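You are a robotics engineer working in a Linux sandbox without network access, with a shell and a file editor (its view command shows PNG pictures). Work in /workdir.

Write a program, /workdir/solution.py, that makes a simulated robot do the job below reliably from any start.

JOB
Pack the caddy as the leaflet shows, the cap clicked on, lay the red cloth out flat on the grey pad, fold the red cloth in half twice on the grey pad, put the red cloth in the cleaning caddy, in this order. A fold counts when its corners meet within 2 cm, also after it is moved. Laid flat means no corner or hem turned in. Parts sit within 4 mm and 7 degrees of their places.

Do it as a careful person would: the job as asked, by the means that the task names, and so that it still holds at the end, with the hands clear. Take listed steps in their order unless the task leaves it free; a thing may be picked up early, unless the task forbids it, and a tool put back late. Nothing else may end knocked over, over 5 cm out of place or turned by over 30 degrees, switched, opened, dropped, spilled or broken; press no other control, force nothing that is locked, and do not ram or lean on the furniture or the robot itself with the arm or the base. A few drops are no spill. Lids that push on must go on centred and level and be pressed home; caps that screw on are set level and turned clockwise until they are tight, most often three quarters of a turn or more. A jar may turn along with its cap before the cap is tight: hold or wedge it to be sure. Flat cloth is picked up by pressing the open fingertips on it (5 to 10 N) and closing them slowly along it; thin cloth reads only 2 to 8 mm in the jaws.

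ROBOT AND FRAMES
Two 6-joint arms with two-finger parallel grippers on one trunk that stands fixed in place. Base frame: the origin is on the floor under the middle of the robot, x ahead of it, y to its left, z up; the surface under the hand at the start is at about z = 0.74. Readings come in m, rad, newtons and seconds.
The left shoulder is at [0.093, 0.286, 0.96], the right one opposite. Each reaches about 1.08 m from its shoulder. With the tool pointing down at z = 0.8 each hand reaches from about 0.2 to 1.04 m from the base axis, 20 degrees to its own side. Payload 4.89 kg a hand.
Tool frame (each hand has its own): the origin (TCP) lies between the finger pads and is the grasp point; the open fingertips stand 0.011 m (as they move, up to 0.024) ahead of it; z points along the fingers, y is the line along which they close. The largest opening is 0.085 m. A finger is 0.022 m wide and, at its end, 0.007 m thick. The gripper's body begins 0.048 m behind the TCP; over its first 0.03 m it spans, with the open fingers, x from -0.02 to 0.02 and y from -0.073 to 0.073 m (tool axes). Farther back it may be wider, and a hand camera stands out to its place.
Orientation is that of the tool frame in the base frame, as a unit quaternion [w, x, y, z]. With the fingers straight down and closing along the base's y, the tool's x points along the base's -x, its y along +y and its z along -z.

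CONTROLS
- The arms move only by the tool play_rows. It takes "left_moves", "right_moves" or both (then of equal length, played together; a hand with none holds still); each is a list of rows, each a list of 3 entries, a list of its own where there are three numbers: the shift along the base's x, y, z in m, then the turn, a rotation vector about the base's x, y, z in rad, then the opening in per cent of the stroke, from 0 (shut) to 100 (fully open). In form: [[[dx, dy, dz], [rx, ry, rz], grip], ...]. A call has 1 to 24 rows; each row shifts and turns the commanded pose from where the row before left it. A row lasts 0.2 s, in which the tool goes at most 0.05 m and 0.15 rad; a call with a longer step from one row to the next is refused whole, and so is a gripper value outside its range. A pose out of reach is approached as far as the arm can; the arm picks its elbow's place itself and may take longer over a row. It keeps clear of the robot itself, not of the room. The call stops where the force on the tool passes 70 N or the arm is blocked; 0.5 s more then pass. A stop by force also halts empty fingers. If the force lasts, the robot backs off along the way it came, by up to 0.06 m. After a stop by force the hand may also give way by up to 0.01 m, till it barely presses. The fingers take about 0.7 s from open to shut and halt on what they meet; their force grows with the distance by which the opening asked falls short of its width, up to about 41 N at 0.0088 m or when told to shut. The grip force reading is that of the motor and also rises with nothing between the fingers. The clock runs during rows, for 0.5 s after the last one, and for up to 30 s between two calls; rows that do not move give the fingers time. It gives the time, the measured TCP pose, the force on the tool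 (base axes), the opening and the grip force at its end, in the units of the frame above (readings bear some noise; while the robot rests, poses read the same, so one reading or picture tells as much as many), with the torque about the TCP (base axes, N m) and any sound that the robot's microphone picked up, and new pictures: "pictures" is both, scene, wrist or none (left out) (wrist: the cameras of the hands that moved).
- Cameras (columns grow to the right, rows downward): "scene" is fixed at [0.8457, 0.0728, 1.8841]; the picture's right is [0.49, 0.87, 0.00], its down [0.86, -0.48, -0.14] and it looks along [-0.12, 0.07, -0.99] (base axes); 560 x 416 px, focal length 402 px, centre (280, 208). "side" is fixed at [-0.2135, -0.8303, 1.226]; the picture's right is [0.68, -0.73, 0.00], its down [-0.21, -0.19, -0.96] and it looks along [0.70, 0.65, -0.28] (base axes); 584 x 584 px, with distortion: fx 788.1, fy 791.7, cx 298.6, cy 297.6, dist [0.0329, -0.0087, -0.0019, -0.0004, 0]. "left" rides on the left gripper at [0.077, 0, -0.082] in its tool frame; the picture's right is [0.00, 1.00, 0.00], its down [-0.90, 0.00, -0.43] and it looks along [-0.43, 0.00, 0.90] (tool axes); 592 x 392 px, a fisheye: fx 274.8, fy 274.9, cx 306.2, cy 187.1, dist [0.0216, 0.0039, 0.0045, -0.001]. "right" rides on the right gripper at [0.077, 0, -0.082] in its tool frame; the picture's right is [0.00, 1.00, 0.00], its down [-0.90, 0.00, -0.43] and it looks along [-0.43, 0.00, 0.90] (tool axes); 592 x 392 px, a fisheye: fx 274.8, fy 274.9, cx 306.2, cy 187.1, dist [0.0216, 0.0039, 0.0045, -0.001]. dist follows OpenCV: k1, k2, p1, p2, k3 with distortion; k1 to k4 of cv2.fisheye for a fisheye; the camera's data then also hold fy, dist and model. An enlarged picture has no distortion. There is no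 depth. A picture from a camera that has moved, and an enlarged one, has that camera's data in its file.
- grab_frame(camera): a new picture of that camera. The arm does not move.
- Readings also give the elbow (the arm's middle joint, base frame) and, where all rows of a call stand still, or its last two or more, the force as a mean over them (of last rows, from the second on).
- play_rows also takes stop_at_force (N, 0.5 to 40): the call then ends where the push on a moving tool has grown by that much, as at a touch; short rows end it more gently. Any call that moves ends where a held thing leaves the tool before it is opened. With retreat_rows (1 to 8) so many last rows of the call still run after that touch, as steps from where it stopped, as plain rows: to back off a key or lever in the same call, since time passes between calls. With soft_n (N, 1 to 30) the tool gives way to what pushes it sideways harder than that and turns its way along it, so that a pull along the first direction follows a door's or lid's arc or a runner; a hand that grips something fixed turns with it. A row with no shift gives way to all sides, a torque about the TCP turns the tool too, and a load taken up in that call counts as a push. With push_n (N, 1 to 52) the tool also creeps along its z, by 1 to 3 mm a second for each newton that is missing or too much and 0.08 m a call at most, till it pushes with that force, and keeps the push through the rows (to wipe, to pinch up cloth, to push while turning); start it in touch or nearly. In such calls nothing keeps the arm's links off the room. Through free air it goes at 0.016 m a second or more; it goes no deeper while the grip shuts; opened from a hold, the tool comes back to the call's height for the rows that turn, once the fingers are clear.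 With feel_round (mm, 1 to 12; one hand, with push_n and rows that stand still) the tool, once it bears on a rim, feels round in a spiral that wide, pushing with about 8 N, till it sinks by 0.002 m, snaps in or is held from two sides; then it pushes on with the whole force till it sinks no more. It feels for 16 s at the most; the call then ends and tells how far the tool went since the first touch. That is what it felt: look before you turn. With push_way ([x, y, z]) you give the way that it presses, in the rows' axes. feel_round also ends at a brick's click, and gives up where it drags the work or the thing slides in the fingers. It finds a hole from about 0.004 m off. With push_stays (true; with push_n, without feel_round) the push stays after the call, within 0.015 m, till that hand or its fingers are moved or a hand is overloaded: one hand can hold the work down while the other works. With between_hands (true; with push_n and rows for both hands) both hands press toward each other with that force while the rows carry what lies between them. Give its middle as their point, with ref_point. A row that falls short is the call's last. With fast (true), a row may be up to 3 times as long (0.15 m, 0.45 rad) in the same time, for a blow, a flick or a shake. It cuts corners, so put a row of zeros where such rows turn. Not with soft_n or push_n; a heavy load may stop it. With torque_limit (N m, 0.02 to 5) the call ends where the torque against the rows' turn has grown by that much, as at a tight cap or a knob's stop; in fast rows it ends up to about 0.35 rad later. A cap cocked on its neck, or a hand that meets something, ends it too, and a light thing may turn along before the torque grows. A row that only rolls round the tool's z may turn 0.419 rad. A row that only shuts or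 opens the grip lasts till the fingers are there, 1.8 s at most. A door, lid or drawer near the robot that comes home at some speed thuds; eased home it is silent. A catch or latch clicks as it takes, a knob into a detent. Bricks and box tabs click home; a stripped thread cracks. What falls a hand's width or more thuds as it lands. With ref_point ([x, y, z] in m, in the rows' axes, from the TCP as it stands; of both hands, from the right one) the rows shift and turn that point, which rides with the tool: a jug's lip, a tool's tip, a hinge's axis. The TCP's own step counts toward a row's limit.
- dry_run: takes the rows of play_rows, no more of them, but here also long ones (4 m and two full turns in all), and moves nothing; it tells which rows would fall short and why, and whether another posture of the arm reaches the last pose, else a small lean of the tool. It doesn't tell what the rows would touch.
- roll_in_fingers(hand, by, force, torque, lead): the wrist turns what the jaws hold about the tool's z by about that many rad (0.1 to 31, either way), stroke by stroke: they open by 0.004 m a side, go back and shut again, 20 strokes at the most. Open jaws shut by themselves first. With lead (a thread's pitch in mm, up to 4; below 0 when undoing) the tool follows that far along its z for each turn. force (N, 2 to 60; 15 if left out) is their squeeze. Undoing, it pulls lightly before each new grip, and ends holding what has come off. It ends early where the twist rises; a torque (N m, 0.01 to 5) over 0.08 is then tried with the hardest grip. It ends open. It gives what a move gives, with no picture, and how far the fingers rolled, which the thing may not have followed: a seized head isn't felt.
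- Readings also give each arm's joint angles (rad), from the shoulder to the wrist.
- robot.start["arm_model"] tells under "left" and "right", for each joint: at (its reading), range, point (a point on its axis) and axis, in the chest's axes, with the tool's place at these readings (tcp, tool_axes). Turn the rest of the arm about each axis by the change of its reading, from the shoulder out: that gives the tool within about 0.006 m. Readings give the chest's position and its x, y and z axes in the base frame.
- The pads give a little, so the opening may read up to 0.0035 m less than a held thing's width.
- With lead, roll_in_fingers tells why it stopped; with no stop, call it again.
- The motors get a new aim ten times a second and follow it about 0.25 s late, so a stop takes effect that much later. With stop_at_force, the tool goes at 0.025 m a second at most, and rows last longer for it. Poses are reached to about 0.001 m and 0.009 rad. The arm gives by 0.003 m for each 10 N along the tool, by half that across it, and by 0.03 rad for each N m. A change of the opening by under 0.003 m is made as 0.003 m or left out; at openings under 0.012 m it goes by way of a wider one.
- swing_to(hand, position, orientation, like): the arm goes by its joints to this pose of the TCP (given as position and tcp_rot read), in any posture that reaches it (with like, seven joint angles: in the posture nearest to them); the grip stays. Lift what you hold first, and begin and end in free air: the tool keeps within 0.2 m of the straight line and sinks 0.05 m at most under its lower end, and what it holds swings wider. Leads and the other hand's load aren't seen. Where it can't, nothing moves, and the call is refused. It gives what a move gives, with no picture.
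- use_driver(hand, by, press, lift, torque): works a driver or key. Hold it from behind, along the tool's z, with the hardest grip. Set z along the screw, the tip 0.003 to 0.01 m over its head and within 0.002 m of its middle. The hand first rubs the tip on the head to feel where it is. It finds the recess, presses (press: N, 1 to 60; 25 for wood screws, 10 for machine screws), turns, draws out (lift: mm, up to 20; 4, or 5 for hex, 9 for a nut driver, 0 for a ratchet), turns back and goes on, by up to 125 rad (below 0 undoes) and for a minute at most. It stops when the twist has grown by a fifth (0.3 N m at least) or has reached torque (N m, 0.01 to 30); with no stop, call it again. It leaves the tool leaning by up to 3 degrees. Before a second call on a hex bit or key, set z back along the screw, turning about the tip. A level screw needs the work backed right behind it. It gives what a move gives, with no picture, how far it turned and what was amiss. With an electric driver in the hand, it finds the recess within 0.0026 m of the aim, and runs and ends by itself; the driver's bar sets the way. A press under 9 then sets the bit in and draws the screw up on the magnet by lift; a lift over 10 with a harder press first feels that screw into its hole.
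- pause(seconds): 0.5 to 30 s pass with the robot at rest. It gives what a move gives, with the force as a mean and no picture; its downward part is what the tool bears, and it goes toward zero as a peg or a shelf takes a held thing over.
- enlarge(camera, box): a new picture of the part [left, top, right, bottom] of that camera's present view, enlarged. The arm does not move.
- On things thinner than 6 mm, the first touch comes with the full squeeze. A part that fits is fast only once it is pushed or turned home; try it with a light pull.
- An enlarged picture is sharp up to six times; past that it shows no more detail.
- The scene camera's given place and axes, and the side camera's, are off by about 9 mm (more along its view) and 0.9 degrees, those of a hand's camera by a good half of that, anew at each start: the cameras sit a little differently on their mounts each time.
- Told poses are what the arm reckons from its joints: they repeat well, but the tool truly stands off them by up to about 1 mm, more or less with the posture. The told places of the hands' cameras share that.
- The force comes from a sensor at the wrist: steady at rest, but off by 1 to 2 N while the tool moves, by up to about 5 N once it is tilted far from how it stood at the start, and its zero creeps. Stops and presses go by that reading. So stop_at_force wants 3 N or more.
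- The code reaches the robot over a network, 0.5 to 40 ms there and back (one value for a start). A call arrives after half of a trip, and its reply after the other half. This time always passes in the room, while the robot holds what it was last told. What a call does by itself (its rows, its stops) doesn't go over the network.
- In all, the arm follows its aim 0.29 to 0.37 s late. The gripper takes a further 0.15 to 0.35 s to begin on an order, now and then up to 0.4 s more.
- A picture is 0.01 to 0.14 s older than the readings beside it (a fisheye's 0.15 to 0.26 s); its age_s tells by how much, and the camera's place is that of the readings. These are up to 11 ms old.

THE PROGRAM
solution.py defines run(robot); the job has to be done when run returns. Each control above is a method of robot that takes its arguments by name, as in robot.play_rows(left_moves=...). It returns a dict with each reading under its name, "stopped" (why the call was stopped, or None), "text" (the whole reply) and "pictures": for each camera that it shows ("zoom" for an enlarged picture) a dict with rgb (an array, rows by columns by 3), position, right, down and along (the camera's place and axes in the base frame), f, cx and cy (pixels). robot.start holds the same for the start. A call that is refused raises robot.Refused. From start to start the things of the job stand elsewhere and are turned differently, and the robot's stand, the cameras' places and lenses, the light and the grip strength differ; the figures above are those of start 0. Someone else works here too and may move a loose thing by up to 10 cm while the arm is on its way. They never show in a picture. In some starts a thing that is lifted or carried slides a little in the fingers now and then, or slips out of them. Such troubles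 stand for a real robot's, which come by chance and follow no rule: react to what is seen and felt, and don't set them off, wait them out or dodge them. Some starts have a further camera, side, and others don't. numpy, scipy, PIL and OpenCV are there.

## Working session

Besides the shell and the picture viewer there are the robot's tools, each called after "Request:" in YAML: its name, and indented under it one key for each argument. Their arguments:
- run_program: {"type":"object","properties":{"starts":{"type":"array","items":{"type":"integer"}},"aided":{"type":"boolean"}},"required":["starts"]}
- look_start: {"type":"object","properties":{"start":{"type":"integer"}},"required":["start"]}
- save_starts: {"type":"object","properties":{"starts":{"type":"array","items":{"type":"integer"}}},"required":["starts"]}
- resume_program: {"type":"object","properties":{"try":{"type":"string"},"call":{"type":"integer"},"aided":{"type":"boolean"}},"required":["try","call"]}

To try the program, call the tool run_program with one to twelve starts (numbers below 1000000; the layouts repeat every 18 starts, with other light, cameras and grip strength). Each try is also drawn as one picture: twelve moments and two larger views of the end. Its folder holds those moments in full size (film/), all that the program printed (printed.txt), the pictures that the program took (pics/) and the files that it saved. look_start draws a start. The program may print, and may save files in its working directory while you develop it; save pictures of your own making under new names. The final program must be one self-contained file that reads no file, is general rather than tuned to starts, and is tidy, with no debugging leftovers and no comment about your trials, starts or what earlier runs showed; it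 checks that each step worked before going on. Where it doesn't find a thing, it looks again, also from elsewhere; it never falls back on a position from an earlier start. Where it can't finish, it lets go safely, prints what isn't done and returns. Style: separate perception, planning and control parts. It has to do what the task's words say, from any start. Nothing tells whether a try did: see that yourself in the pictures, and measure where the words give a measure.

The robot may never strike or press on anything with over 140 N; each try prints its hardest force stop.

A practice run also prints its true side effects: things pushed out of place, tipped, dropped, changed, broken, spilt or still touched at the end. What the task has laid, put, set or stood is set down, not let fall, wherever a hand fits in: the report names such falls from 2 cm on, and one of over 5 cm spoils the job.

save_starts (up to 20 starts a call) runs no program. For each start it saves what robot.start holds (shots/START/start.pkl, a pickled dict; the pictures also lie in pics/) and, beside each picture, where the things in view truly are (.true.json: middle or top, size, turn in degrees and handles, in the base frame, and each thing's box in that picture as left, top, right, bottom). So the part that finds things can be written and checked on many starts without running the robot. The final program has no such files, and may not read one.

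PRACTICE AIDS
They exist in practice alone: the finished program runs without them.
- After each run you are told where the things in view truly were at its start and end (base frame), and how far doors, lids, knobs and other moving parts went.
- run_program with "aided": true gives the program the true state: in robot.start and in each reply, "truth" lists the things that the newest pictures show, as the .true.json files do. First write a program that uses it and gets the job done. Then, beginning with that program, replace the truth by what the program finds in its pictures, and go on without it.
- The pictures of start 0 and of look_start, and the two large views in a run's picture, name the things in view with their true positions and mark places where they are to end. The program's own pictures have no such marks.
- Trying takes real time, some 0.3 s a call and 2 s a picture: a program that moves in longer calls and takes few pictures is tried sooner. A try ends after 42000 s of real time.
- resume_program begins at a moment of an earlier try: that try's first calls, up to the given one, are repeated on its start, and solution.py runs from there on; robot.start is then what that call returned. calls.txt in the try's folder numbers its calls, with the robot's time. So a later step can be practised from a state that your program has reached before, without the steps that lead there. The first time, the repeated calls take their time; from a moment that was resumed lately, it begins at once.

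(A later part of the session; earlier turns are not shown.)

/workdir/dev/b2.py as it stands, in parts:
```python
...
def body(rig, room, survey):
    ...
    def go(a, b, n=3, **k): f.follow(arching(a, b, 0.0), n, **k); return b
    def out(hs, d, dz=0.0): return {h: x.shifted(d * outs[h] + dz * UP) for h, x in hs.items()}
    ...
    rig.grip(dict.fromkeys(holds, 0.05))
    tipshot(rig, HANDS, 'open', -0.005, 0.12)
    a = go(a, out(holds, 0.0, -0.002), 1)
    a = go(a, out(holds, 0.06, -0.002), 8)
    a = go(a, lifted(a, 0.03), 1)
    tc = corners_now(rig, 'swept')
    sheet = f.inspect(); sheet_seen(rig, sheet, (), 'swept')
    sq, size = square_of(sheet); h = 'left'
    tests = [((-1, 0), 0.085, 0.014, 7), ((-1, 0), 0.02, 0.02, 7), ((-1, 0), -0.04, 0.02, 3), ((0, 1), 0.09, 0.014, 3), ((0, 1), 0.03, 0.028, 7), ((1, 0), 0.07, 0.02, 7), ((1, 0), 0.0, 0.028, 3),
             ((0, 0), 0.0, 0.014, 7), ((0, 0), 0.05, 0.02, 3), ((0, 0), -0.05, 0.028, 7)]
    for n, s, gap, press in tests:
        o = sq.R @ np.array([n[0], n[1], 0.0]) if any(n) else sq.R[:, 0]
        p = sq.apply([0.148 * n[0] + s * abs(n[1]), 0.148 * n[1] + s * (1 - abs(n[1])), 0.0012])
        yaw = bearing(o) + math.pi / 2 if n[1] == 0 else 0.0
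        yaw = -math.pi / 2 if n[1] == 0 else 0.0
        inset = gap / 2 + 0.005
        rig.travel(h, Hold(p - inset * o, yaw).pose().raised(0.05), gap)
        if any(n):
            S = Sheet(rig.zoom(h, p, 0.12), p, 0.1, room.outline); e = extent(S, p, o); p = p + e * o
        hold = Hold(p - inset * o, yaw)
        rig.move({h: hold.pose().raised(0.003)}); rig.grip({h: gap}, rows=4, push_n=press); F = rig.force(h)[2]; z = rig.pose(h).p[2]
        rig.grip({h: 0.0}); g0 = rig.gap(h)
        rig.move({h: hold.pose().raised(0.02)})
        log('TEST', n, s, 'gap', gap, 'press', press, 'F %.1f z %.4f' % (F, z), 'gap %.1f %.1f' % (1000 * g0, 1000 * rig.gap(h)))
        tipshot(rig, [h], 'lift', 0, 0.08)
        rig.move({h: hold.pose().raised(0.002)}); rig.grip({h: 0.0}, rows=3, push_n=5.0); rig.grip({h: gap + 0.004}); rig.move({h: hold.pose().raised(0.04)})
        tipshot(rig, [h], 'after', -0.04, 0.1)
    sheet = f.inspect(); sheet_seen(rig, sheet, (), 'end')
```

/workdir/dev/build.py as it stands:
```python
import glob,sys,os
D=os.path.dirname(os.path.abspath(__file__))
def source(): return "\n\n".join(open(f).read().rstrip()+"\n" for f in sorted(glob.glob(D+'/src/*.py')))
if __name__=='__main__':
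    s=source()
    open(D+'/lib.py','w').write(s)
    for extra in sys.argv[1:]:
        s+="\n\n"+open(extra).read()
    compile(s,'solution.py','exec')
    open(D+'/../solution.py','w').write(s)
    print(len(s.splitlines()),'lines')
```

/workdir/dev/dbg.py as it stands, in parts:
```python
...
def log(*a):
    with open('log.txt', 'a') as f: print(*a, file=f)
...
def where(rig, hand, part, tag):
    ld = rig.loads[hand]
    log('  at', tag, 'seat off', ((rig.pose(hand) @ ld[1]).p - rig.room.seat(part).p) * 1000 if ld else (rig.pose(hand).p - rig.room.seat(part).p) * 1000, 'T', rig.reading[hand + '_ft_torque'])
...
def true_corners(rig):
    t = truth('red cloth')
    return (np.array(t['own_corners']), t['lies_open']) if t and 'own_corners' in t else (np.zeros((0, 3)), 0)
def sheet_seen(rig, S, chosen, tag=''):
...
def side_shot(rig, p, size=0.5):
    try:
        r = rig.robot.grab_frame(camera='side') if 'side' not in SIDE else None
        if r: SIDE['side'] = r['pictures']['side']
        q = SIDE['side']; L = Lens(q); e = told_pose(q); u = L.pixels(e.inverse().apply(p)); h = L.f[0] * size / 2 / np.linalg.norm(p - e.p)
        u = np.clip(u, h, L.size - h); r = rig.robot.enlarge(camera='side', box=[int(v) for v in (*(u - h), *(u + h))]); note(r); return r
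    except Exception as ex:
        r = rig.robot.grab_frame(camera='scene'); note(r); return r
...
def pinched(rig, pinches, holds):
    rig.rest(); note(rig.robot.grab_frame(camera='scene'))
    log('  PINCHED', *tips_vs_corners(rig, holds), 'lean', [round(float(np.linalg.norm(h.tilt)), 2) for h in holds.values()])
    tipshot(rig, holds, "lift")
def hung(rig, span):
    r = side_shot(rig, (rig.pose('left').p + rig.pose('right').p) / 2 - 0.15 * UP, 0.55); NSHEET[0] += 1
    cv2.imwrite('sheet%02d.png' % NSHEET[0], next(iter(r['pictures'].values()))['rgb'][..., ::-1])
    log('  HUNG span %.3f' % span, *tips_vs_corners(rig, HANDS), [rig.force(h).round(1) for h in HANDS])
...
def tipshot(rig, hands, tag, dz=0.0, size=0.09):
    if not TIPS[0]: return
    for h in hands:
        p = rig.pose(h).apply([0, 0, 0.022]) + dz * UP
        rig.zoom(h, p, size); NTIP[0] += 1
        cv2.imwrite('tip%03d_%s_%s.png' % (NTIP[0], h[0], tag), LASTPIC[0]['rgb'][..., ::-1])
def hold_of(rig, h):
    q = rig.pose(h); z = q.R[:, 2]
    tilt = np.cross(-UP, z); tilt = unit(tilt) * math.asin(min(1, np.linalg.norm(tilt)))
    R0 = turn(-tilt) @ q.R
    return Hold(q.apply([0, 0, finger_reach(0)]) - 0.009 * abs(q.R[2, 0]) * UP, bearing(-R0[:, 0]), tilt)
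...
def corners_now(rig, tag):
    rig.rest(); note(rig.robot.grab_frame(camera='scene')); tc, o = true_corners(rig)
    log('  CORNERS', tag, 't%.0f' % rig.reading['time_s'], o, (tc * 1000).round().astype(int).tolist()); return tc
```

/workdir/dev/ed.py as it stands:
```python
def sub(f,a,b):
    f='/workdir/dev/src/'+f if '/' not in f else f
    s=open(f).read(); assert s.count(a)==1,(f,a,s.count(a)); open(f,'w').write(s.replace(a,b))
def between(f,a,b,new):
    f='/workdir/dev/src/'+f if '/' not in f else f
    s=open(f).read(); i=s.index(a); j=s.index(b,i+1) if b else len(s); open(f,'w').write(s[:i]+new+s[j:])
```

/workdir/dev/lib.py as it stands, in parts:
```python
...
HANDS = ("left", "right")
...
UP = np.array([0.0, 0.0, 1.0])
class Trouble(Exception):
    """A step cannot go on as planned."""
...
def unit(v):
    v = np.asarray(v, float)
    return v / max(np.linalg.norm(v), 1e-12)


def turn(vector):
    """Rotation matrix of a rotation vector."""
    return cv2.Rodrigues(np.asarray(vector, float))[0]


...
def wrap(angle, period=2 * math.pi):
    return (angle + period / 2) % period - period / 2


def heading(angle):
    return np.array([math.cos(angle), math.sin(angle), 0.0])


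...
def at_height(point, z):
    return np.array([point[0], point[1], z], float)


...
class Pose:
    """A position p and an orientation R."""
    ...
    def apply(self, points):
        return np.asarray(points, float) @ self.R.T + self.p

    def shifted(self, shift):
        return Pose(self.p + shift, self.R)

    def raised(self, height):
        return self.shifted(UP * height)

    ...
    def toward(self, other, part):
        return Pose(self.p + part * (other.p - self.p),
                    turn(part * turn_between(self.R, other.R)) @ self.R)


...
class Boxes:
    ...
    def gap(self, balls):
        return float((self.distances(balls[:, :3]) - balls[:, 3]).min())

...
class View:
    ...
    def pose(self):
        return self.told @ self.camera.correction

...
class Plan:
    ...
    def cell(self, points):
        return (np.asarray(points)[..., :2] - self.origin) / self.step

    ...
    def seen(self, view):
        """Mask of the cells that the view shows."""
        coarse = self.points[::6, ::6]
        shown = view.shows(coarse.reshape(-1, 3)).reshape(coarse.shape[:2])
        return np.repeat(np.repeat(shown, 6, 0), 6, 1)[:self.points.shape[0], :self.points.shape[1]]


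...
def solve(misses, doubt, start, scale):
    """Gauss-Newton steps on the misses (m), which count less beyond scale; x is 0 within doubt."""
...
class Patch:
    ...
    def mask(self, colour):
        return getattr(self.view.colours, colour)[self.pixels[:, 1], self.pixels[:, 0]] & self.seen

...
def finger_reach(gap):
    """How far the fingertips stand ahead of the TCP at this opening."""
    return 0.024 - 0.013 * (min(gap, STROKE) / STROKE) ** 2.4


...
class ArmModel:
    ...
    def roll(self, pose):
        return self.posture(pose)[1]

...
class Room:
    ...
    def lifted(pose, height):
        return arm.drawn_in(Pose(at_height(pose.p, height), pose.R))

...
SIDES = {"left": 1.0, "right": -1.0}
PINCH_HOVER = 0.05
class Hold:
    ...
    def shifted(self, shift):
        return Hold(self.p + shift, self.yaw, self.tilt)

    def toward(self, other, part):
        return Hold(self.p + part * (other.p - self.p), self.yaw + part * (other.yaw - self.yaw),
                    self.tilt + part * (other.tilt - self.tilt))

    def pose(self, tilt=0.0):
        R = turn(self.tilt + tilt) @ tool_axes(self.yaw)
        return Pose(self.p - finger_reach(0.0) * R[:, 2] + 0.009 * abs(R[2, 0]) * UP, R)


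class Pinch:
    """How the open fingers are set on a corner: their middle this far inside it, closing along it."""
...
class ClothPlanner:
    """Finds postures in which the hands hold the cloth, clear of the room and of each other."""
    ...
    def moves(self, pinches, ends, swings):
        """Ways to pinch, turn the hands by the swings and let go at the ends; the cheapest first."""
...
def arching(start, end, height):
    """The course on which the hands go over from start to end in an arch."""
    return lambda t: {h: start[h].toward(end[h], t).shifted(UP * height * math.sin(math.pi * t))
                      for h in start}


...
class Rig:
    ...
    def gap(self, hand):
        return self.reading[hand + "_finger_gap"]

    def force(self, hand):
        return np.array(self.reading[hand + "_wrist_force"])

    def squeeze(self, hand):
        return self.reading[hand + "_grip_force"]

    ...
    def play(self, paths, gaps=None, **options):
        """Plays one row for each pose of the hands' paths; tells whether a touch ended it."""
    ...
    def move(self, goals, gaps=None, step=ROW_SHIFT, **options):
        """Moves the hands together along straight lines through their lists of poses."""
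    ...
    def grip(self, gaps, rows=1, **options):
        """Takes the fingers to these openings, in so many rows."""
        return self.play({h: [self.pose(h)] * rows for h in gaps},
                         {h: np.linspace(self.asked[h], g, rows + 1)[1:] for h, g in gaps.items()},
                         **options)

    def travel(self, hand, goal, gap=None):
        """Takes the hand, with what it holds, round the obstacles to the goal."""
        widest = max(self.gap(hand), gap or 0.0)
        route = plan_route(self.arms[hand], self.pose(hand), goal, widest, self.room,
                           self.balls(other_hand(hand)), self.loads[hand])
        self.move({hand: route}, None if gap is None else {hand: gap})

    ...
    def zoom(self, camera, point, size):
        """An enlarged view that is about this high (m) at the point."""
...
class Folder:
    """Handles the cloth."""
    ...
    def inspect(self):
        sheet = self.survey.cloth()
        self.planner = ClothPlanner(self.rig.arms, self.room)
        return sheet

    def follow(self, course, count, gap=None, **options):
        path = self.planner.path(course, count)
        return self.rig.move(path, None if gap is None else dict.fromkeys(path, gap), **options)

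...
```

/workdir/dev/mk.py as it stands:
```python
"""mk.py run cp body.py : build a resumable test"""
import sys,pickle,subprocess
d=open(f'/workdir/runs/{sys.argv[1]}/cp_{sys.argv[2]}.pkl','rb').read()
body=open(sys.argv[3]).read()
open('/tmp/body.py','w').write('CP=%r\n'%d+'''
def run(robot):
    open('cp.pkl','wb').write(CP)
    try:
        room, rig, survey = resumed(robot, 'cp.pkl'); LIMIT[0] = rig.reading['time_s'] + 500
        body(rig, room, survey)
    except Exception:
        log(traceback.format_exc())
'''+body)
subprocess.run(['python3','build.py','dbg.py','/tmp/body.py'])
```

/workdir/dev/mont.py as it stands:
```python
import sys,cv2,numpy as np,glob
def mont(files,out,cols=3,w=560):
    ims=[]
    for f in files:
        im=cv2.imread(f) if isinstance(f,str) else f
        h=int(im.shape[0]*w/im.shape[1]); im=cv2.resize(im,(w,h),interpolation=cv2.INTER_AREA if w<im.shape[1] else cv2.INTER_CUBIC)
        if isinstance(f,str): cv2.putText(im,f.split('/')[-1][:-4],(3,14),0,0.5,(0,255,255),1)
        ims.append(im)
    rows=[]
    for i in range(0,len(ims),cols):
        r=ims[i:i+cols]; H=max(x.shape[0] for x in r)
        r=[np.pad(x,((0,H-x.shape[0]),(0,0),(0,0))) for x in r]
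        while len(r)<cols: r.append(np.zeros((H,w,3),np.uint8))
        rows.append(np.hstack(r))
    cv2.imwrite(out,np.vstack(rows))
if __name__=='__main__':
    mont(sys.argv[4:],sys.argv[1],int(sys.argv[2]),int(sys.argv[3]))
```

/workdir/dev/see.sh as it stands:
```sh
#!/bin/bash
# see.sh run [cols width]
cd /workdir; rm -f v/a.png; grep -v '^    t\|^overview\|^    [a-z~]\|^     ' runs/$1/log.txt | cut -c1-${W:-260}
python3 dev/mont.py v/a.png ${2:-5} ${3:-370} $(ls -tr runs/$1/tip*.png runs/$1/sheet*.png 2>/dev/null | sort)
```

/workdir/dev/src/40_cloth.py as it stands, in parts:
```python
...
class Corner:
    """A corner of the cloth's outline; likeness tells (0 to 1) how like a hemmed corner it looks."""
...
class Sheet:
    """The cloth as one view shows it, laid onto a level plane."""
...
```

```bash
cd /workdir; dev/see.sh 019_start13 6 310
```

```text
Traceback (most recent call last):
  File "solution.py", line 2344, in run
  File "solution.py", line 2362, in body
  File "solution.py", line 2356, in go
  File "solution.py", line 2131, in follow
  File "solution.py", line 1507, in path
  File "solution.py", line 1503, in poses
<run_path>.Trouble: the hands have no room to carry the cloth
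```

View /workdir/v/a.png

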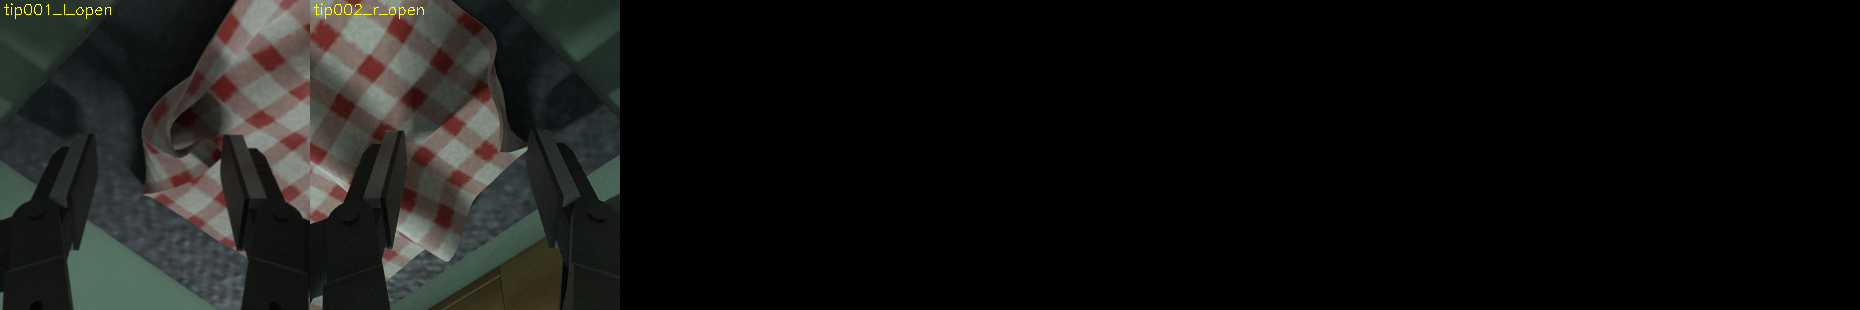

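```bash
cd /workdir/dev; python3 - <<'E'
from ed import *
between('./b2.py',"    a = go(holds, out(holds, 0, 0.006), 1)","    a = go(a, lifted(a, 0.03), 1)","""    rig.grip(dict.fromkeys(holds, 0.016))
    a = go(holds, out(holds, 0.05), 6)
""")
E
python3 mk.py 013_start13 brush b2.py
```

```text
2383 lines
```

Request:
resume_program:
  try: "016_start13"
  call: 297
  aided: true

```text
start 13: the program ran to its end; ended at 558 s after 36 calls; force stops 0; side effects: none; picture: runs/020_start13/film.png
truly, at the start (base frame, m): mister bottle middle [0.846, 0.19, 0.803], turned -123.0 degrees; felt eraser middle [0.95, 0.264, 0.782], turned 72.0 degrees; dusting brush middle [0.652, 0.276, 0.748], turned 16.0 degrees; mister cap middle [0.962, 0.385, 0.756], turned 24.0 degrees; red cloth middle [0.777, 0.235, 0.761], its own corners [[0.769, 0.342, 0.743], [0.82, 0.262, 0.749], [0.714, 0.131, 0.745], [0.745, 0.286, 0.745]], 23% lying open; grey pad top [0.78, -0.035, 0.744], turned -90.0 degrees; cleaning caddy top [0.739, -0.345, 0.746], turned -90.0 degrees; cleaning caddy middle [0.77, -0.345, 0.761], turned -90.0 degrees
truly, at the end (base frame, m): mister bottle middle [0.885, -0.28, 0.811], turned -61.0 degrees; felt eraser middle [0.884, -0.352, 0.79], turned -90.0 degrees; dusting brush middle [0.883, -0.421, 0.816], turned 90.0 degrees; mister cap middle [0.885, -0.28, 0.864], turned 45.0 degrees; red cloth middle [0.813, -0.057, 0.746], its own corners [[0.949, 0.09, 0.745], [0.669, 0.079, 0.747], [0.681, -0.201, 0.766], [0.925, -0.17, 0.763]], 96% lying open; grey pad top [0.78, -0.035, 0.744], turned -90.0 degrees; cleaning caddy top [0.747, -0.347, 0.746], turned -90.0 degrees; cleaning caddy middle [0.779, -0.348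, 0.761], turned -90.0 degrees; caddy leaflet middle [1.093, -0.136, 0.873], turned -93.0 degrees
```

```bash
cd /workdir; dev/see.sh 020_start13 6 310
```

```text
  CORNERS swept t514 0.95 [[949, 90, 745], [675, 77, 747], [681, -201, 765], [925, -170, 763]]
SHEET 1 swept area 0.949 true 0.95 [[0.949, 0.09, 0.745], [0.675, 0.077, 0.747], [0.681, -0.201, 0.765], [0.925, -0.17, 0.763]] chosen [] real 122
TEST (-1, 0) 0.085 gap 0.014 press 7 F 7.5 z 0.7697 gap 0.0 0.0
Traceback (most recent call last):
  File "solution.py", line 2344, in run
  File "solution.py", line 2378, in body
  File "solution.py", line 1637, in move
  File "solution.py", line 1621, in play
<run_path>.Stopped: stopped in row 1 (left hand): the held thing left the tool; the commanded pose is now the measured one
```

View /workdir/v/a.png

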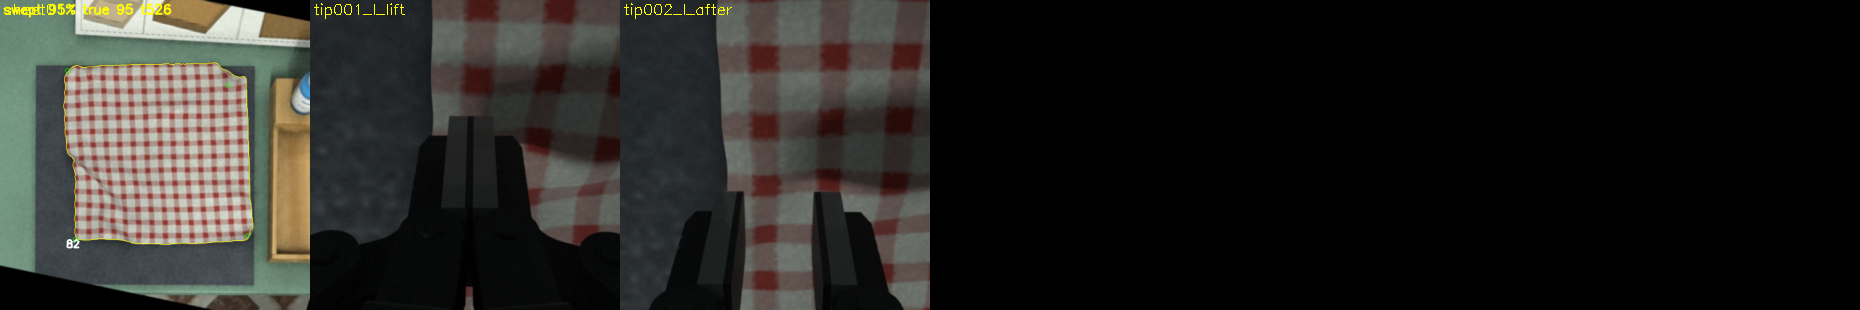

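```bash
cd /workdir/dev; python3 - <<'E'
from ed import *
sub('./b2.py',"        rig.move({h: hold.pose().raised(0.02)})\n","""        try: rig.move({h: hold.pose().raised(0.02)})
        except Stopped: log('  left the tool')
""")
sub('./b2.py',"""        rig.move({h: hold.pose().raised(0.002)}); rig.grip({h: 0.0}, rows=3, push_n=5.0); rig.grip({h: gap + 0.004}); rig.move({h: hold.pose().raised(0.04)})
""","""        try:
            if rig.gap(h) > 0.0005: rig.move({h: hold.pose().raised(0.002)}); rig.grip({h: 0.0}, rows=3, push_n=5.0); rig.grip({h: gap + 0.004})
        except Stopped: log('  left the tool 2')
        rig.move({h: hold.pose().raised(0.04)})
""")
between('./b2.py',"    tests = [","    for n, s, gap","""    tests = [((-1, 0), 0.02, 0.02, 7), ((-1, 0), -0.04, 0.02, 3), ((-1, 0), 0.085, 0.026, 7), ((0, 1), 0.09, 0.026, 3), ((0, 1), 0.03, 0.032, 7), ((1, 0), 0.07, 0.02, 10), ((1, 0), 0.0, 0.032, 3),
             ((0, 0), 0.0, 0.02, 7), ((0, 0), 0.05, 0.026, 3), ((0, 0), -0.05, 0.032, 7)]
""")
E
python3 mk.py 013_start13 brush b2.py
```

```text
2387 lines
```

Request:
resume_program:
  try: "016_start13"
  call: 297
  aided: true

```text
start 13: the program ran to its end; ended at 598 s after 80 calls; force stops 0; side effects: none; picture: runs/021_start13/film.png
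truly, at the start (base frame, m): mister bottle middle [0.846, 0.19, 0.803], turned -123.0 degrees; felt eraser middle [0.95, 0.264, 0.782], turned 72.0 degrees; dusting brush middle [0.652, 0.276, 0.748], turned 16.0 degrees; mister cap middle [0.962, 0.385, 0.756], turned 24.0 degrees; red cloth middle [0.777, 0.235, 0.761], its own corners [[0.769, 0.342, 0.743], [0.82, 0.262, 0.749], [0.714, 0.131, 0.745], [0.745, 0.286, 0.745]], 23% lying open; grey pad top [0.78, -0.035, 0.744], turned -90.0 degrees; cleaning caddy top [0.739, -0.345, 0.746], turned -90.0 degrees; cleaning caddy middle [0.77, -0.345, 0.761], turned -90.0 degrees
truly, at the end (base frame, m): mister bottle middle [0.885, -0.28, 0.811], turned -61.0 degrees; felt eraser middle [0.884, -0.352, 0.79], turned -90.0 degrees; dusting brush middle [0.883, -0.421, 0.816], turned 90.0 degrees; mister cap middle [0.885, -0.28, 0.864], turned 45.0 degrees; red cloth middle [0.807, -0.035, 0.747], its own corners [[0.925, 0.116, 0.745], [0.665, 0.096, 0.746], [0.678, -0.18, 0.766], [0.921, -0.143, 0.765]], 92% lying open; grey pad top [0.78, -0.035, 0.744], turned -90.0 degrees; cleaning caddy top [0.747, -0.347, 0.746], turned -90.0 degrees; caddy leaflet middle [1.093, -0.136, 0.873], turned -93.0 degrees; cleaning caddy middle [0.779, -0.348, 0.761], turned -90.0 degrees
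```

```bash
cd /workdir; dev/see.sh 021_start13 8 235
```

```text
  CORNERS swept t514 0.93 [[945, 96, 745], [675, 77, 747], [684, -197, 766], [923, -162, 764]]
SHEET 1 swept area 0.928 true 0.93 [[0.945, 0.096, 0.745], [0.675, 0.077, 0.747], [0.684, -0.197, 0.766], [0.923, -0.162, 0.764]] chosen [] real 148
TEST (-1, 0) 0.02 gap 0.02 press 7 F 4.6 z 0.7696 gap 0.7 0.5
TEST (-1, 0) -0.04 gap 0.02 press 3 F 1.3 z 0.7706 gap 0.0 0.0
TEST (-1, 0) 0.085 gap 0.026 press 7 F 7.4 z 0.7694 gap 1.9 1.9
TEST (0, 1) 0.09 gap 0.026 press 3 F 0.7 z 0.7706 gap 0.0 0.0
TEST (0, 1) 0.03 gap 0.032 press 7 F 5.1 z 0.7689 gap 1.9 1.9
Traceback (most recent call last):
  File "solution.py", line 2344, in run
  File "solution.py", line 2372, in body
  File "solution.py", line 1648, in travel
  File "solution.py", line 1234, in plan_route
<run_path>.Trouble: no free way for the hand
```

View /workdir/v/a.png

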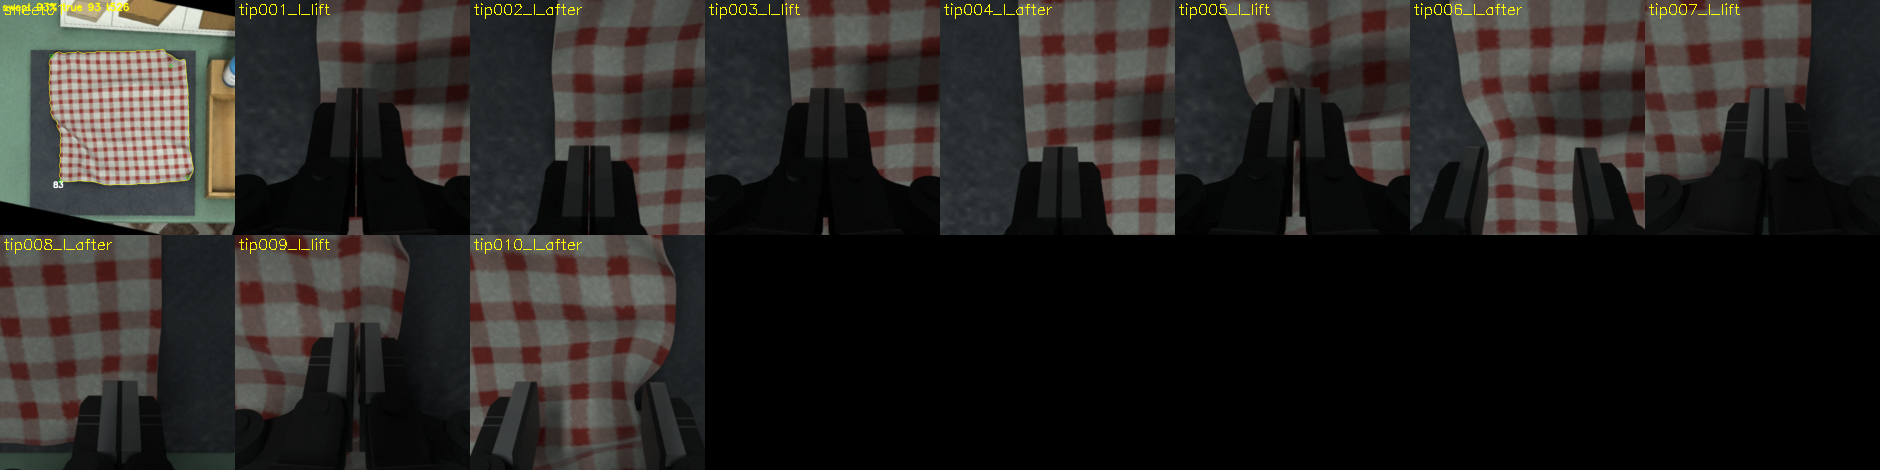

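```bash
cd /workdir/dev; cat >> src/40_cloth.py <<'E'

    def extent(self, point, out, width=0.008):
        """How far the cloth reaches beyond a point, along a strip; None where its end is not seen."""
        steps = np.arange(-0.03, 0.03, self.STEP)
        strip = (point + steps[:, None, None] * out
                 + np.linspace(-width, width, 5)[:, None] * np.cross(UP, out))
        cells = np.clip(self.plan.cell(strip).round().astype(int), 0, len(self.mask) - 1)
        covered = np.flatnonzero(self.mask[cells[..., 1], cells[..., 0]].any(1))
        if len(covered) and covered[-1] < len(steps) - 4:
            if self.seen[cells[covered[-1] + 3, :, 1], cells[covered[-1] + 3, :, 0]].all():
                return steps[covered[-1]]
        return None


class Quad:
    """Four straight edges fitted to a sheet's outline; edge i runs from corner i to the next."""

    def __init__(self, sheet):
        line = sheet.outline
        middle, _, angle = cv2.minAreaRect((1000 * line[:, :2]).astype(np.float32))
        middle = at_height(np.array(middle) / 1000, sheet.plan.z)
        self.outs, offsets = [], []
        for quarter in range(4):
            out = heading(wrap(math.radians(angle), math.pi / 2) + quarter * math.pi / 2)
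            depth, across = (line - middle) @ out, (line - middle) @ np.cross(UP, out)
            near = (depth > 0.6 * depth.max()) & (np.abs(across) < 0.85 * np.abs(across).max())
            depth, across, weights = depth[near], across[near], np.ones(near.sum())
            for scale in (0.008, 0.004, 0.002, 0.002):
                slope, offset = np.polyfit(across, depth, 1, w=weights)
                inside = offset + slope * across - depth
                weights = 1 / (1 + (inside / np.where(inside > 0, scale, 2 * scale)) ** 2)
            self.outs.append(unit(out - slope * np.cross(UP, out)))
            offsets.append(self.outs[-1] @ (middle + offset * out))
        self.corners = np.array([at_height(np.linalg.solve(
            [self.outs[i - 1][:2], self.outs[i][:2]], [offsets[i - 1], offsets[i]]), middle[2])
            for i in range(4)])
        self.middle = self.corners.mean(0)
        self.lengths = np.linalg.norm(np.roll(self.corners, -1, 0) - self.corners, axis=1)
        self.blunt = cdist(self.corners, line).min(1)
        inside = np.array(offsets) - line @ np.transpose(self.outs)
        self.dents = np.array([inside[inside.argmin(1) == i, i].max(initial=0.0) for i in range(4)])
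        self.bulge = -inside.min()
E
cat > b3.py <<'E'
def quad_seen(f, tag):
    sheet = f.inspect(); q = Quad(sheet); sheet_seen(f.rig, sheet, (), tag)
    log('  QUAD', (q.corners[:, :2] * 1000).round().astype(int).tolist(), 'len', (q.lengths * 1000).round(), 'blunt', (q.blunt * 1000).round(), 'dents', (q.dents * 1000).round(), 'bulge %.0f' % (1000 * q.bulge))
    return q
def take(f, pinches, holds, press=7.0):
    rig = f.rig
    for h in sorted(holds, key=lambda h: -holds[h].p[0]):
        p = pinches[h]; rig.travel(h, holds[h].pose().raised(PINCH_HOVER), p.gap)
        e = Sheet(rig.zoom(h, p.corner.p, 0.12), p.corner.p, 0.1, f.room.outline).extent(p.corner.p, p.corner.out); log('  extent', e)
        holds[h] = holds[h].shifted((e or 0.0) * p.corner.out)
    for h in holds:
        rig.move({h: holds[h].pose().raised(0.003)}, step=0.01, stop_at_force=5.0); rig.grip({h: pinches[h].gap}, rows=6, push_n=press)
    rig.grip(dict.fromkeys(holds, 0.0))
    rig.move({h: holds[h].pose().raised(0.008) for h in holds})
    pinched(rig, pinches, holds)
    return {h: x.shifted(0.008 * UP) for h, x in holds.items()}
def edge_point(q, i, s):
    a, b = q.corners[i], q.corners[(i + 1) % 4]
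    return a + s * unit(b - a) if s > 0 else b + s * unit(b - a)
def as_corner(p, out): return Corner(p, [turn(UP * a) @ -out for a in (0.7, -0.7)])
def body(rig, room, survey):
    room.pad = Pose(at_height(room.pad.p, 0.7444), room.pad.R); pad = room.pad
    f = Folder(rig, room, survey); f.planner = ClothPlanner(rig.arms, room)
    holds = {h: hold_of(rig, h) for h in HANDS}
    outs = {h: pad.R @ unit([1.0, side, 0.0]) for h, side in SIDES.items()}
    def go(a, b, n=3, **k): f.follow(arching(a, b, 0.0), n, **k); return b
    def out(hs, d, dz=0.0): return {h: x.shifted(d * outs[h] + dz * UP) for h, x in hs.items()}
    rig.grip(dict.fromkeys(holds, 0.016))
    a = go(holds, out(holds, 0.05), 6); a = go(a, lifted(a, 0.03), 1)
    q = quad_seen(f, 'laid')
    gap, lip, m = 0.03, 0.005, 0.055
    pinches = {'right': Pinch(as_corner(edge_point(q, 0, m), q.outs[0]), lip + gap / 2, gap), 'left': Pinch(as_corner(edge_point(q, 0, -m), q.outs[0]), lip + gap / 2, gap)}
    ends = {h: at_height(edge_point(q, 2, s) - (lip + gap / 2) * q.outs[2], 0.7444 + 0.006) for h, s in (('right', -m), ('left', m))}
    _, start, end = f.planner.moves(pinches, ends, dict.fromkeys(HANDS, 0.0))[0]
    a = take(f, pinches, start)
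    corners_now(rig, 'pinched')
    end['right'].tilt = -0.8 * np.array([0, 1.0, 0]); end['right'].p[2] += 0.004
    def course(t):
        s = 0.5 * t + 0.25 * (1 - math.cos(math.pi * t))
        return {h: a[h].toward(end[h], s).shifted(UP * 0.095 * math.sin(math.pi * t)) for h in a}
    f.follow(lambda t: course(t / 2), 8); hung(rig, 0)
    f.follow(lambda t: course(0.5 + t / 2), 10); hung(rig, 0); tipshot(rig, HANDS, 'down', 0, 0.14); corners_now(rig, 'down')
    rig.grip(dict.fromkeys(HANDS, 0.016)); tipshot(rig, HANDS, 'open', 0, 0.14)
    b = go(end, {h: x.shifted(0.05 * q.outs[2]) for h, x in end.items()}, 6); go(b, lifted(b, 0.03), 1); tipshot(rig, HANDS, 'swept', -0.03, 0.14)
    q = quad_seen(f, 'fold1'); hung(rig, 0)
E
python3 mk.py 013_start13 brush b3.py
```

```text
2433 lines
```

Request:
resume_program:
  try: "016_start13"
  call: 297
  aided: true

```text
start 13: the program ran to its end; ended at 549 s after 24 calls; force stops 0; side effects: cd cloth is still touched; picture: runs/022_start13/film.png
truly, at the start (base frame, m): mister bottle middle [0.846, 0.19, 0.803], turned -123.0 degrees; felt eraser middle [0.95, 0.264, 0.782], turned 72.0 degrees; dusting brush middle [0.652, 0.276, 0.748], turned 16.0 degrees; mister cap middle [0.962, 0.385, 0.756], turned 24.0 degrees; red cloth middle [0.777, 0.235, 0.761], its own corners [[0.769, 0.342, 0.743], [0.82, 0.262, 0.749], [0.714, 0.131, 0.745], [0.745, 0.286, 0.745]], 23% lying open; grey pad top [0.78, -0.035, 0.744], turned -90.0 degrees; cleaning caddy top [0.739, -0.345, 0.746], turned -90.0 degrees; cleaning caddy middle [0.77, -0.345, 0.761], turned -90.0 degrees
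truly, at the end (base frame, m): mister bottle middle [0.885, -0.28, 0.811], turned -61.0 degrees; felt eraser middle [0.884, -0.352, 0.79], turned -90.0 degrees; mister cap middle [0.885, -0.28, 0.864], turned 45.0 degrees; red cloth middle [0.815, -0.048, 0.748], its own corners [[0.941, 0.097, 0.745], [0.678, 0.086, 0.747], [0.684, -0.189, 0.766], [0.914, -0.161, 0.755]], 89% lying open; grey pad top [0.78, -0.035, 0.744], turned -90.0 degrees; cleaning caddy top [0.747, -0.347, 0.746], turned -90.0 degrees; caddy leaflet middle [1.093, -0.136, 0.873], turned -93.0 degrees; cleaning caddy middle [0.779, -0.348, 0.761], turned -90.0 degrees
```

```bash
cd /workdir; dev/see.sh 022_start13 5 370
```

```text
SHEET 1 laid area 0.928 true 0.93 [[0.945, 0.096, 0.745], [0.675, 0.077, 0.747], [0.684, -0.197, 0.766], [0.923, -0.162, 0.764]] chosen [] real 147
  QUAD [[959, -191], [951, 111], [672, 74], [669, -209]] len [301. 282. 282. 290.] blunt [21. 16.  4. 14.] dents [20. 11.  9. 20.] bulge 4
  extent 0.0010000000000000286
  extent 2.7755575615628914e-17
Traceback (most recent call last):
  File "solution.py", line 2386, in run
  File "solution.py", line 2423, in body
  File "solution.py", line 2402, in take
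  File "solution.py", line 1679, in move
  File "solution.py", line 1663, in play
<run_path>.Stopped: stopped in row 1 (right hand): the held thing left the tool; the commanded pose is now the measured one
```

View /workdir/v/a.png

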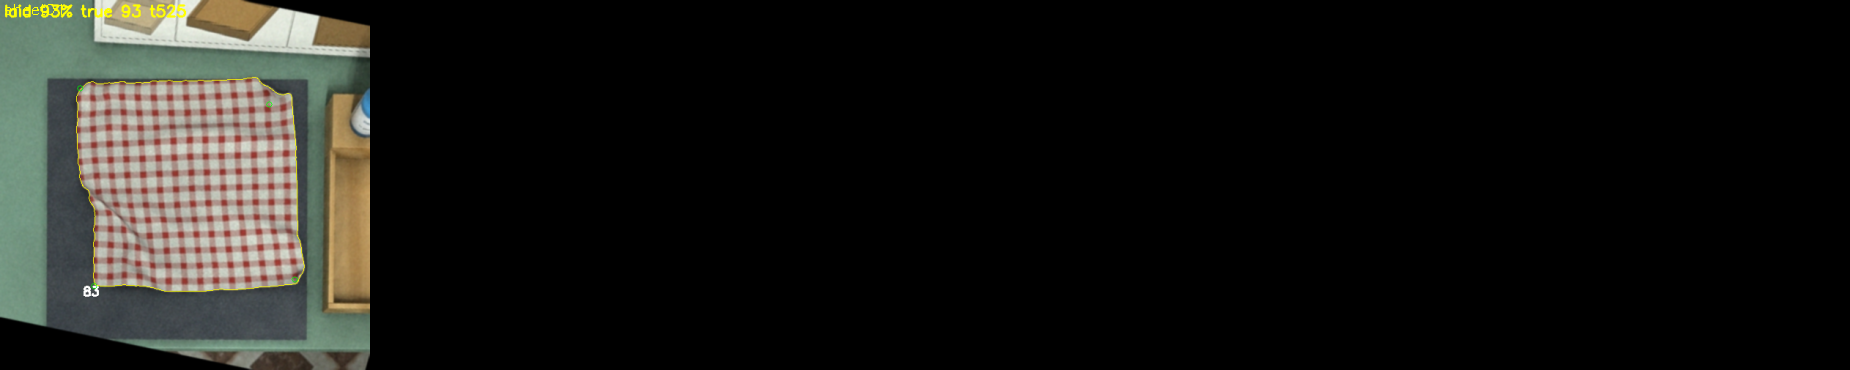

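```bash
cd /workdir; grep '^    t5[234]' runs/022_start13/log.txt | cut -c1-200 | tail -9;  grep -B3 -A3 'gap 0.7' runs/021_start13/log.txt | cut -c1-160 | head -12
```

```text
    t524.1 24  r [ 0.45   -0.4989  1.0491] gap 16.3 gf 0 F [ 0.1 -1.2 -0.6]  
    t530.1 18  r [ 0.9378 -0.1399  0.8225] gap 30.5 gf 0 F [ 0.1 -1.1 -0.1]  
    t535.8 19  l [0.931  0.0639 0.8222] gap 29.5 gf 0 F [-2.1  1.1  0.1]  
    t539.4 5 {'stop_at_force': 5.0} r [ 0.9386 -0.1407  0.7749] gap 30.5 gf 0 F [ 0.3 -1.3 -0.1]  
    t541.3 6 {'push_n': 7.0} r [ 0.9396 -0.1393  0.7702] gap 30.5 gf 1 F [-0.1 -2.1  7.4]  
    t544.1 5 {'stop_at_force': 5.0} l [0.9327 0.0641 0.7743] gap 29.5 gf 0 F [-2.   0.8  0. ]  
    t546.0 6 {'push_n': 7.0} l [0.933  0.0614 0.7712] gap 30.0 gf 0 F [-2.5  1.7  5.8]  
    t547.5 1  r [ 0.9392 -0.1388  0.7712] gap 0.0 gf 25 F [ 0.5 -1.2  7.6] l [0.9332 0.0609 0.7722] gap 1.9 gf 31 F [-0.7  0.2  6.7]  
    t548.5 1  r [ 0.9386 -0.1405  0.7756] gap 0.0 gf 25 F [ 0.  -1.5 -0.2] l [0.9315 0.0647 0.7753] gap 1.9 gf 30 F [-1.1  0.9 -0.1] STOP stopped in row 1 (right hand): the held thing left the tool; t
    t531.4 17  l [ 0.6799 -0.0397  0.8188] gap 19.7 gf 0 F [-1.1  0.4  1.2]  
    t533.6 2  l [ 0.6822 -0.0393  0.7732] gap 19.7 gf 0 F [-0.7  0.4  0.9]  
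    t535.0 4 {'push_n': 7} l [ 0.6827 -0.0397  0.7696] gap 19.7 gf 0 F [-0.6  0.9  4.6]  
    t540.7 1  l [ 0.6831 -0.0399  0.7695] gap 0.7 gf 1 F [-1.   0.8  5.3]  
    t541.6 1  l [ 0.6821 -0.0381  0.7873] gap 0.5 gf 0 F [-0.1  1.   0.6]  
TEST (-1, 0) 0.02 gap 0.02 press 7 F 4.6 z 0.7696 gap 0.7 0.5
    t543.6 1  l [ 0.6825 -0.0392  0.8095] gap 0.5 gf 0 F [-1.   0.5  0.9]  
    t546.2 4  l [ 0.6831 -0.099   0.82  ] gap 20.4 gf 0 F [-0.2  0.7  1.6]  
    t548.4 2  l [ 0.6833 -0.0991  0.7729] gap 20.4 gf 0 F [0.  0.5 1.3]  
```

```bash
cd /workdir/dev; sed -n '1,/^def take/p' b3.py | sed '$d' >> dbg.py; cat >> dbg.py <<'E'
def as_corner(p, out): return Corner(p, [turn(UP * a) @ -out for a in (0.7, -0.7)])
def balance(rig, h):
    q = rig.pose(h); F = rig.force(h); T = np.array(rig.reading[h + '_ft_torque'])
    return 'F %.1f off %.0f z %.4f' % (F[2], 1000 * (T @ q.R[:, 0]) / -max(F[2], 1), q.apply([0, 0, finger_reach(rig.gap(h))])[2])
def corner_spread(rig):
    tc, o = true_corners(rig); d = cdist(tc, tc)
    return 'pairs 01 %.0f 12 %.0f 23 %.0f 30 %.0f 02 %.0f 13 %.0f' % tuple(1000 * d[a, b] for a, b in ((0, 1), (1, 2), (2, 3), (3, 0), (0, 2), (1, 3)))
E
cat > b3.py <<'E'
def take(f, pinches, holds, press=7.0):
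    rig = f.rig
    for h in sorted(holds, key=lambda h: -holds[h].p[0]):
        rig.travel(h, holds[h].pose().raised(PINCH_HOVER), pinches[h].gap)
    for h in holds:
        rig.move({h: holds[h].pose().raised(0.005)}, step=0.01, stop_at_force=5.0); rig.grip({h: pinches[h].gap}, rows=7, push_n=press); log('  press', h, balance(rig, h))
    g = pinches['left'].gap; gaps = list(np.arange(g - 0.005, 0.0125, -0.005)) + [0.0] * 3
    rig.play({h: [rig.pose(h).raised(0.0002 * (i + 1)) for i in range(len(gaps))] for h in holds}, dict.fromkeys(holds, gaps))
    log('  shut', [(rig.gap(h), rig.squeeze(h)) for h in holds])
    try: rig.move({h: holds[h].pose().raised(0.02) for h in holds})
    except Stopped: log('left the tool')
    pinched(rig, pinches, holds)
    return {h: x.shifted(0.02 * UP) for h, x in holds.items()}
def fold(f, q, i, gap, pitch):
    rig = f.rig; way = unit(q.outs[i] - q.outs[i - 2]); c = q.corners
    a, b = (c[i] + c[i - 1]) / 2, (c[(i + 1) % 4] + c[i - 2]) / 2
    a, b = a + 0.017 * unit(b - a), b + 0.017 * unit(a - b); ways = []
    for pts in ((a, b), (b, a)):
        pinches = {h: Pinch(as_corner(at_height(p, 0.7456), way), 0.0, gap) for h, p in zip(HANDS, pts)}
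        ends = {h: at_height(p.p + 0.065 * way, 0.7444 + 0.008) for h, p in pinches.items()}
        ways += [(w[0], pinches, w[1], w[2]) for w in f.planner.moves(pinches, ends, dict.fromkeys(HANDS, 0.0))]
    cost, pinches, start, end = min(ways, key=lambda w: w[0]); log('cost', cost, [(x.p, x.yaw, x.tilt) for x in start.values()])
    low = take(f, pinches, start)
    if min(map(rig.gap, HANDS)) < 0.001: raise Trouble('missed')
    up = lifted(low, 0.125); f.follow(arching(low, up, 0), 8); hung(rig, 0)
    back = {h: x.shifted(-0.12 * way) for h, x in up.items()}; f.follow(arching(up, back, 0), 5)
    for x in end.values(): x.tilt = x.tilt + pitch * np.cross(UP, way)
    def course(t):
        hs = {h: back[h].toward(end[h], t) for h in HANDS}
        for h in HANDS: hs[h].p[2] = back[h].toward(end[h], t ** 1.3).p[2]
        return hs
    f.follow(course, 16); hung(rig, 0); corners_now(rig, 'down')
    rig.grip(dict.fromkeys(HANDS, 0.022))
    past = {h: x.shifted(0.045 * way) for h, x in end.items()}
    f.follow(arching(end, past, 0), 6); f.follow(arching(past, lifted(past, 0.04), 0), 1); tipshot(rig, HANDS, 'swept', -0.04, 0.2)
def body(rig, room, survey):
    room.pad = Pose(at_height(room.pad.p, 0.7444), room.pad.R); pad = room.pad
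    f = Folder(rig, room, survey); f.planner = ClothPlanner(rig.arms, room)
    holds = {h: hold_of(rig, h) for h in HANDS}
    outs = {h: pad.R @ unit([1.0, side, 0.0]) for h, side in SIDES.items()}
    def go(a, b, n=3, **k): f.follow(arching(a, b, 0.0), n, **k); return b
    rig.grip(dict.fromkeys(holds, 0.016))
    a = go(holds, {h: x.shifted(0.05 * outs[h]) for h, x in holds.items()}, 6); a = go(a, lifted(a, 0.03), 1)
    q = quad_seen(f, 'laid')
    fold(f, q, 2, 0.04, 0.7)
    q = quad_seen(f, 'fold1'); log(corner_spread(rig)); hung(rig, 0)
    fold(f, q, 1, 0.045, 0.0)
    q = quad_seen(f, 'fold2'); log(corner_spread(rig))
E
python3 - <<'E'
from ed import *
sub('./dbg.py',"r = side_shot(rig, (rig.pose('left').p + rig.pose('right').p) / 2 - 0.15 * UP, 0.55)","m = (rig.pose('left').p + rig.pose('right').p) / 2; m = m if m[0] > 0.5 else rig.room.pad.p\n    r = side_shot(rig, at_height(m, (m[2] + 0.74) / 2), 0.55 if m[2] > 1 else 0.4)")
E
python3 mk.py 013_start13 brush b3.py
```

```text
2448 lines
```

Request:
resume_program:
  try: "016_start13"
  call: 297
  aided: true

```text
start 13: the program ran to its end; ended at 642 s after 76 calls; force stops 0; side effects: none; picture: runs/023_start13/film.png
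truly, at the start (base frame, m): mister bottle middle [0.846, 0.19, 0.803], turned -123.0 degrees; felt eraser middle [0.95, 0.264, 0.782], turned 72.0 degrees; dusting brush middle [0.652, 0.276, 0.748], turned 16.0 degrees; mister cap middle [0.962, 0.385, 0.756], turned 24.0 degrees; red cloth middle [0.777, 0.235, 0.761], its own corners [[0.769, 0.342, 0.743], [0.82, 0.262, 0.749], [0.714, 0.131, 0.745], [0.745, 0.286, 0.745]], 23% lying open; grey pad top [0.78, -0.035, 0.744], turned -90.0 degrees; cleaning caddy top [0.739, -0.345, 0.746], turned -90.0 degrees; cleaning caddy middle [0.77, -0.345, 0.761], turned -90.0 degrees
truly, at the end (base frame, m): mister bottle middle [0.885, -0.28, 0.811], turned -61.0 degrees; felt eraser middle [0.884, -0.352, 0.79], turned -90.0 degrees; dusting brush middle [0.883, -0.421, 0.816], turned 90.0 degrees; mister cap middle [0.885, -0.28, 0.864], turned 45.0 degrees; red cloth middle [0.807, -0.032, 0.753], its own corners [[0.853, -0.069, 0.745], [0.877, -0.099, 0.745], [0.876, -0.102, 0.745], [0.879, -0.055, 0.78]], 25% lying open; grey pad top [0.78, -0.035, 0.744], turned -90.0 degrees; cleaning caddy top [0.747, -0.347, 0.746], turned -90.0 degrees
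```

```bash
cd /workdir; dev/see.sh 023_start13 5 370
```

```text
SHEET 1 laid area 0.906 true 0.91 [[0.942, 0.101, 0.745], [0.676, 0.077, 0.747], [0.687, -0.197, 0.766], [0.918, -0.158, 0.765]] chosen [] real 141
  QUAD [[952, -185], [948, 116], [670, 73], [672, -209]] len [301. 281. 282. 282.] blunt [20. 17.  7. 15.] dents [19. 14. 10. 18.] bulge 4
cost 4.898587196589426e-16 [(array([0.8088, 0.0775, 0.7456]), -1.5588894428471876, array([0., 0., 0.])), (array([ 0.8118, -0.1799,  0.7456]), -1.5588894428471876, array([0., 0., 0.]))]
  press left F 5.6 off -13 z 0.7468
  press right F 6.6 off -14 z 0.7464
  shut [(0.0041, 5.7), (0.0031, 3.0)]
  PINCHED l gap 2.4 gf 31 corner0 in tool [ 24. 108.  17.] r gap 2.4 gf 31 corner3 in tool [22. 92. -3.] lean [0.0, 0.0]
  HUNG span 0.000 l gap 2.4 gf 31 corner0 in tool [ 21.   2. 116.] r gap 2.4 gf 30 corner3 in tool [ 21.  28. 104.] [array([-0.7, -0.2,  0.8]), array([ 0.3, -0.2, -0.9])]
  HUNG span 0.000 l gap 1.9 gf 31 corner0 in tool [26. 81. 80.] r gap 2.4 gf 31 corner3 in tool [20. 91. 52.] [array([-0.5, -1. ,  0.9]), array([ 1.2, -3.6, -2.1])]
  CORNERS down t564 0.48 [[856, 105, 745], [869, 85, 745], [876, -196, 745], [849, -159, 772]]
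SHEET 4 fold1 area 0.495 true 0.5 [[0.849, 0.105, 0.745], [0.868, 0.086, 0.745], [0.876, -0.196, 0.745], [0.85, -0.158, 0.772]] chosen [] real 570
  QUAD [[882, -198], [869, 110], [726, 98], [733, -195]] len [307. 143. 293. 149.] blunt [ 6. 19.  3.  2.] dents [14. 13.  7.  3.] bulge 2
pairs 01 27 12 282 23 53 30 264 02 302 13 246
  HUNG span 0.000 l gap 22.1 gf 0 corner0 in tool [-400. -393.  282.] r gap 22.3 gf 0 corner3 in tool [-399.  342.  253.] [array([ 0. , -0.1,  0.3]), array([ 0.6, -0.4, -0.1])]
cost 2.188799999999996 [(array([ 0.7466, -0.0479,  0.7456]), 0.03189598217530154, array([ 0.0179, -0.5597, -0.    ])), (array([ 0.8585, -0.0445,  0.7456]), 0.03189598217530154, array([-0.0026,  0.08  ,  0.    ]))]
  press left F 1.3 off -40 z 0.7522
  press right F 7.1 off 3 z 0.7478
  shut [(0.0048, 6.3), (0.0031, 31.2)]
  PINCHED l gap 4.3 gf 6 corner3 in tool [-91. -89.  55.] r gap 3.1 gf 31 corner3 in tool [  5. -90.  -8.] lean [0.56, 0.08]
  HUNG span 0.000 l gap 4.3 gf 5 corner3 in tool [-39. -44. 134.] r gap 3.1 gf 30 corner3 in tool [  3. -44.  89.] [array([0.3, 0.2, 0.5]), array([-2.4, -0.8, -0.6])]
  HUNG span 0.000 l gap 4.3 gf 6 corner0 in tool [-78. -91.  75.] r gap 3.1 gf 31 corner0 in tool [  6. -92.   9.] [array([ 2.1, -0.6,  0.7]), array([-3.5, -1. ,  1.5])]
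  CORNERS down t627 0.22 [[854, -70, 745], [876, -99, 745], [875, -101, 745], [874, -78, 780]]
SHEET 8 fold2 area 0.249 true 0.25 [[0.853, -0.069, 0.745], [0.877, -0.099, 0.745], [0.876, -0.102, 0.745], [0.879, -0.055, 0.78]] chosen [] real 1136
  QUAD [[904, -98], [868, 53], [728, 30], [748, -114]] len [155. 142. 146. 157.] blunt [22.  0.  3. 15.] dents [19.  3. 13. 17.] bulge 6
pairs 01 38 12 3 23 59 30 46 02 40 13 56
```

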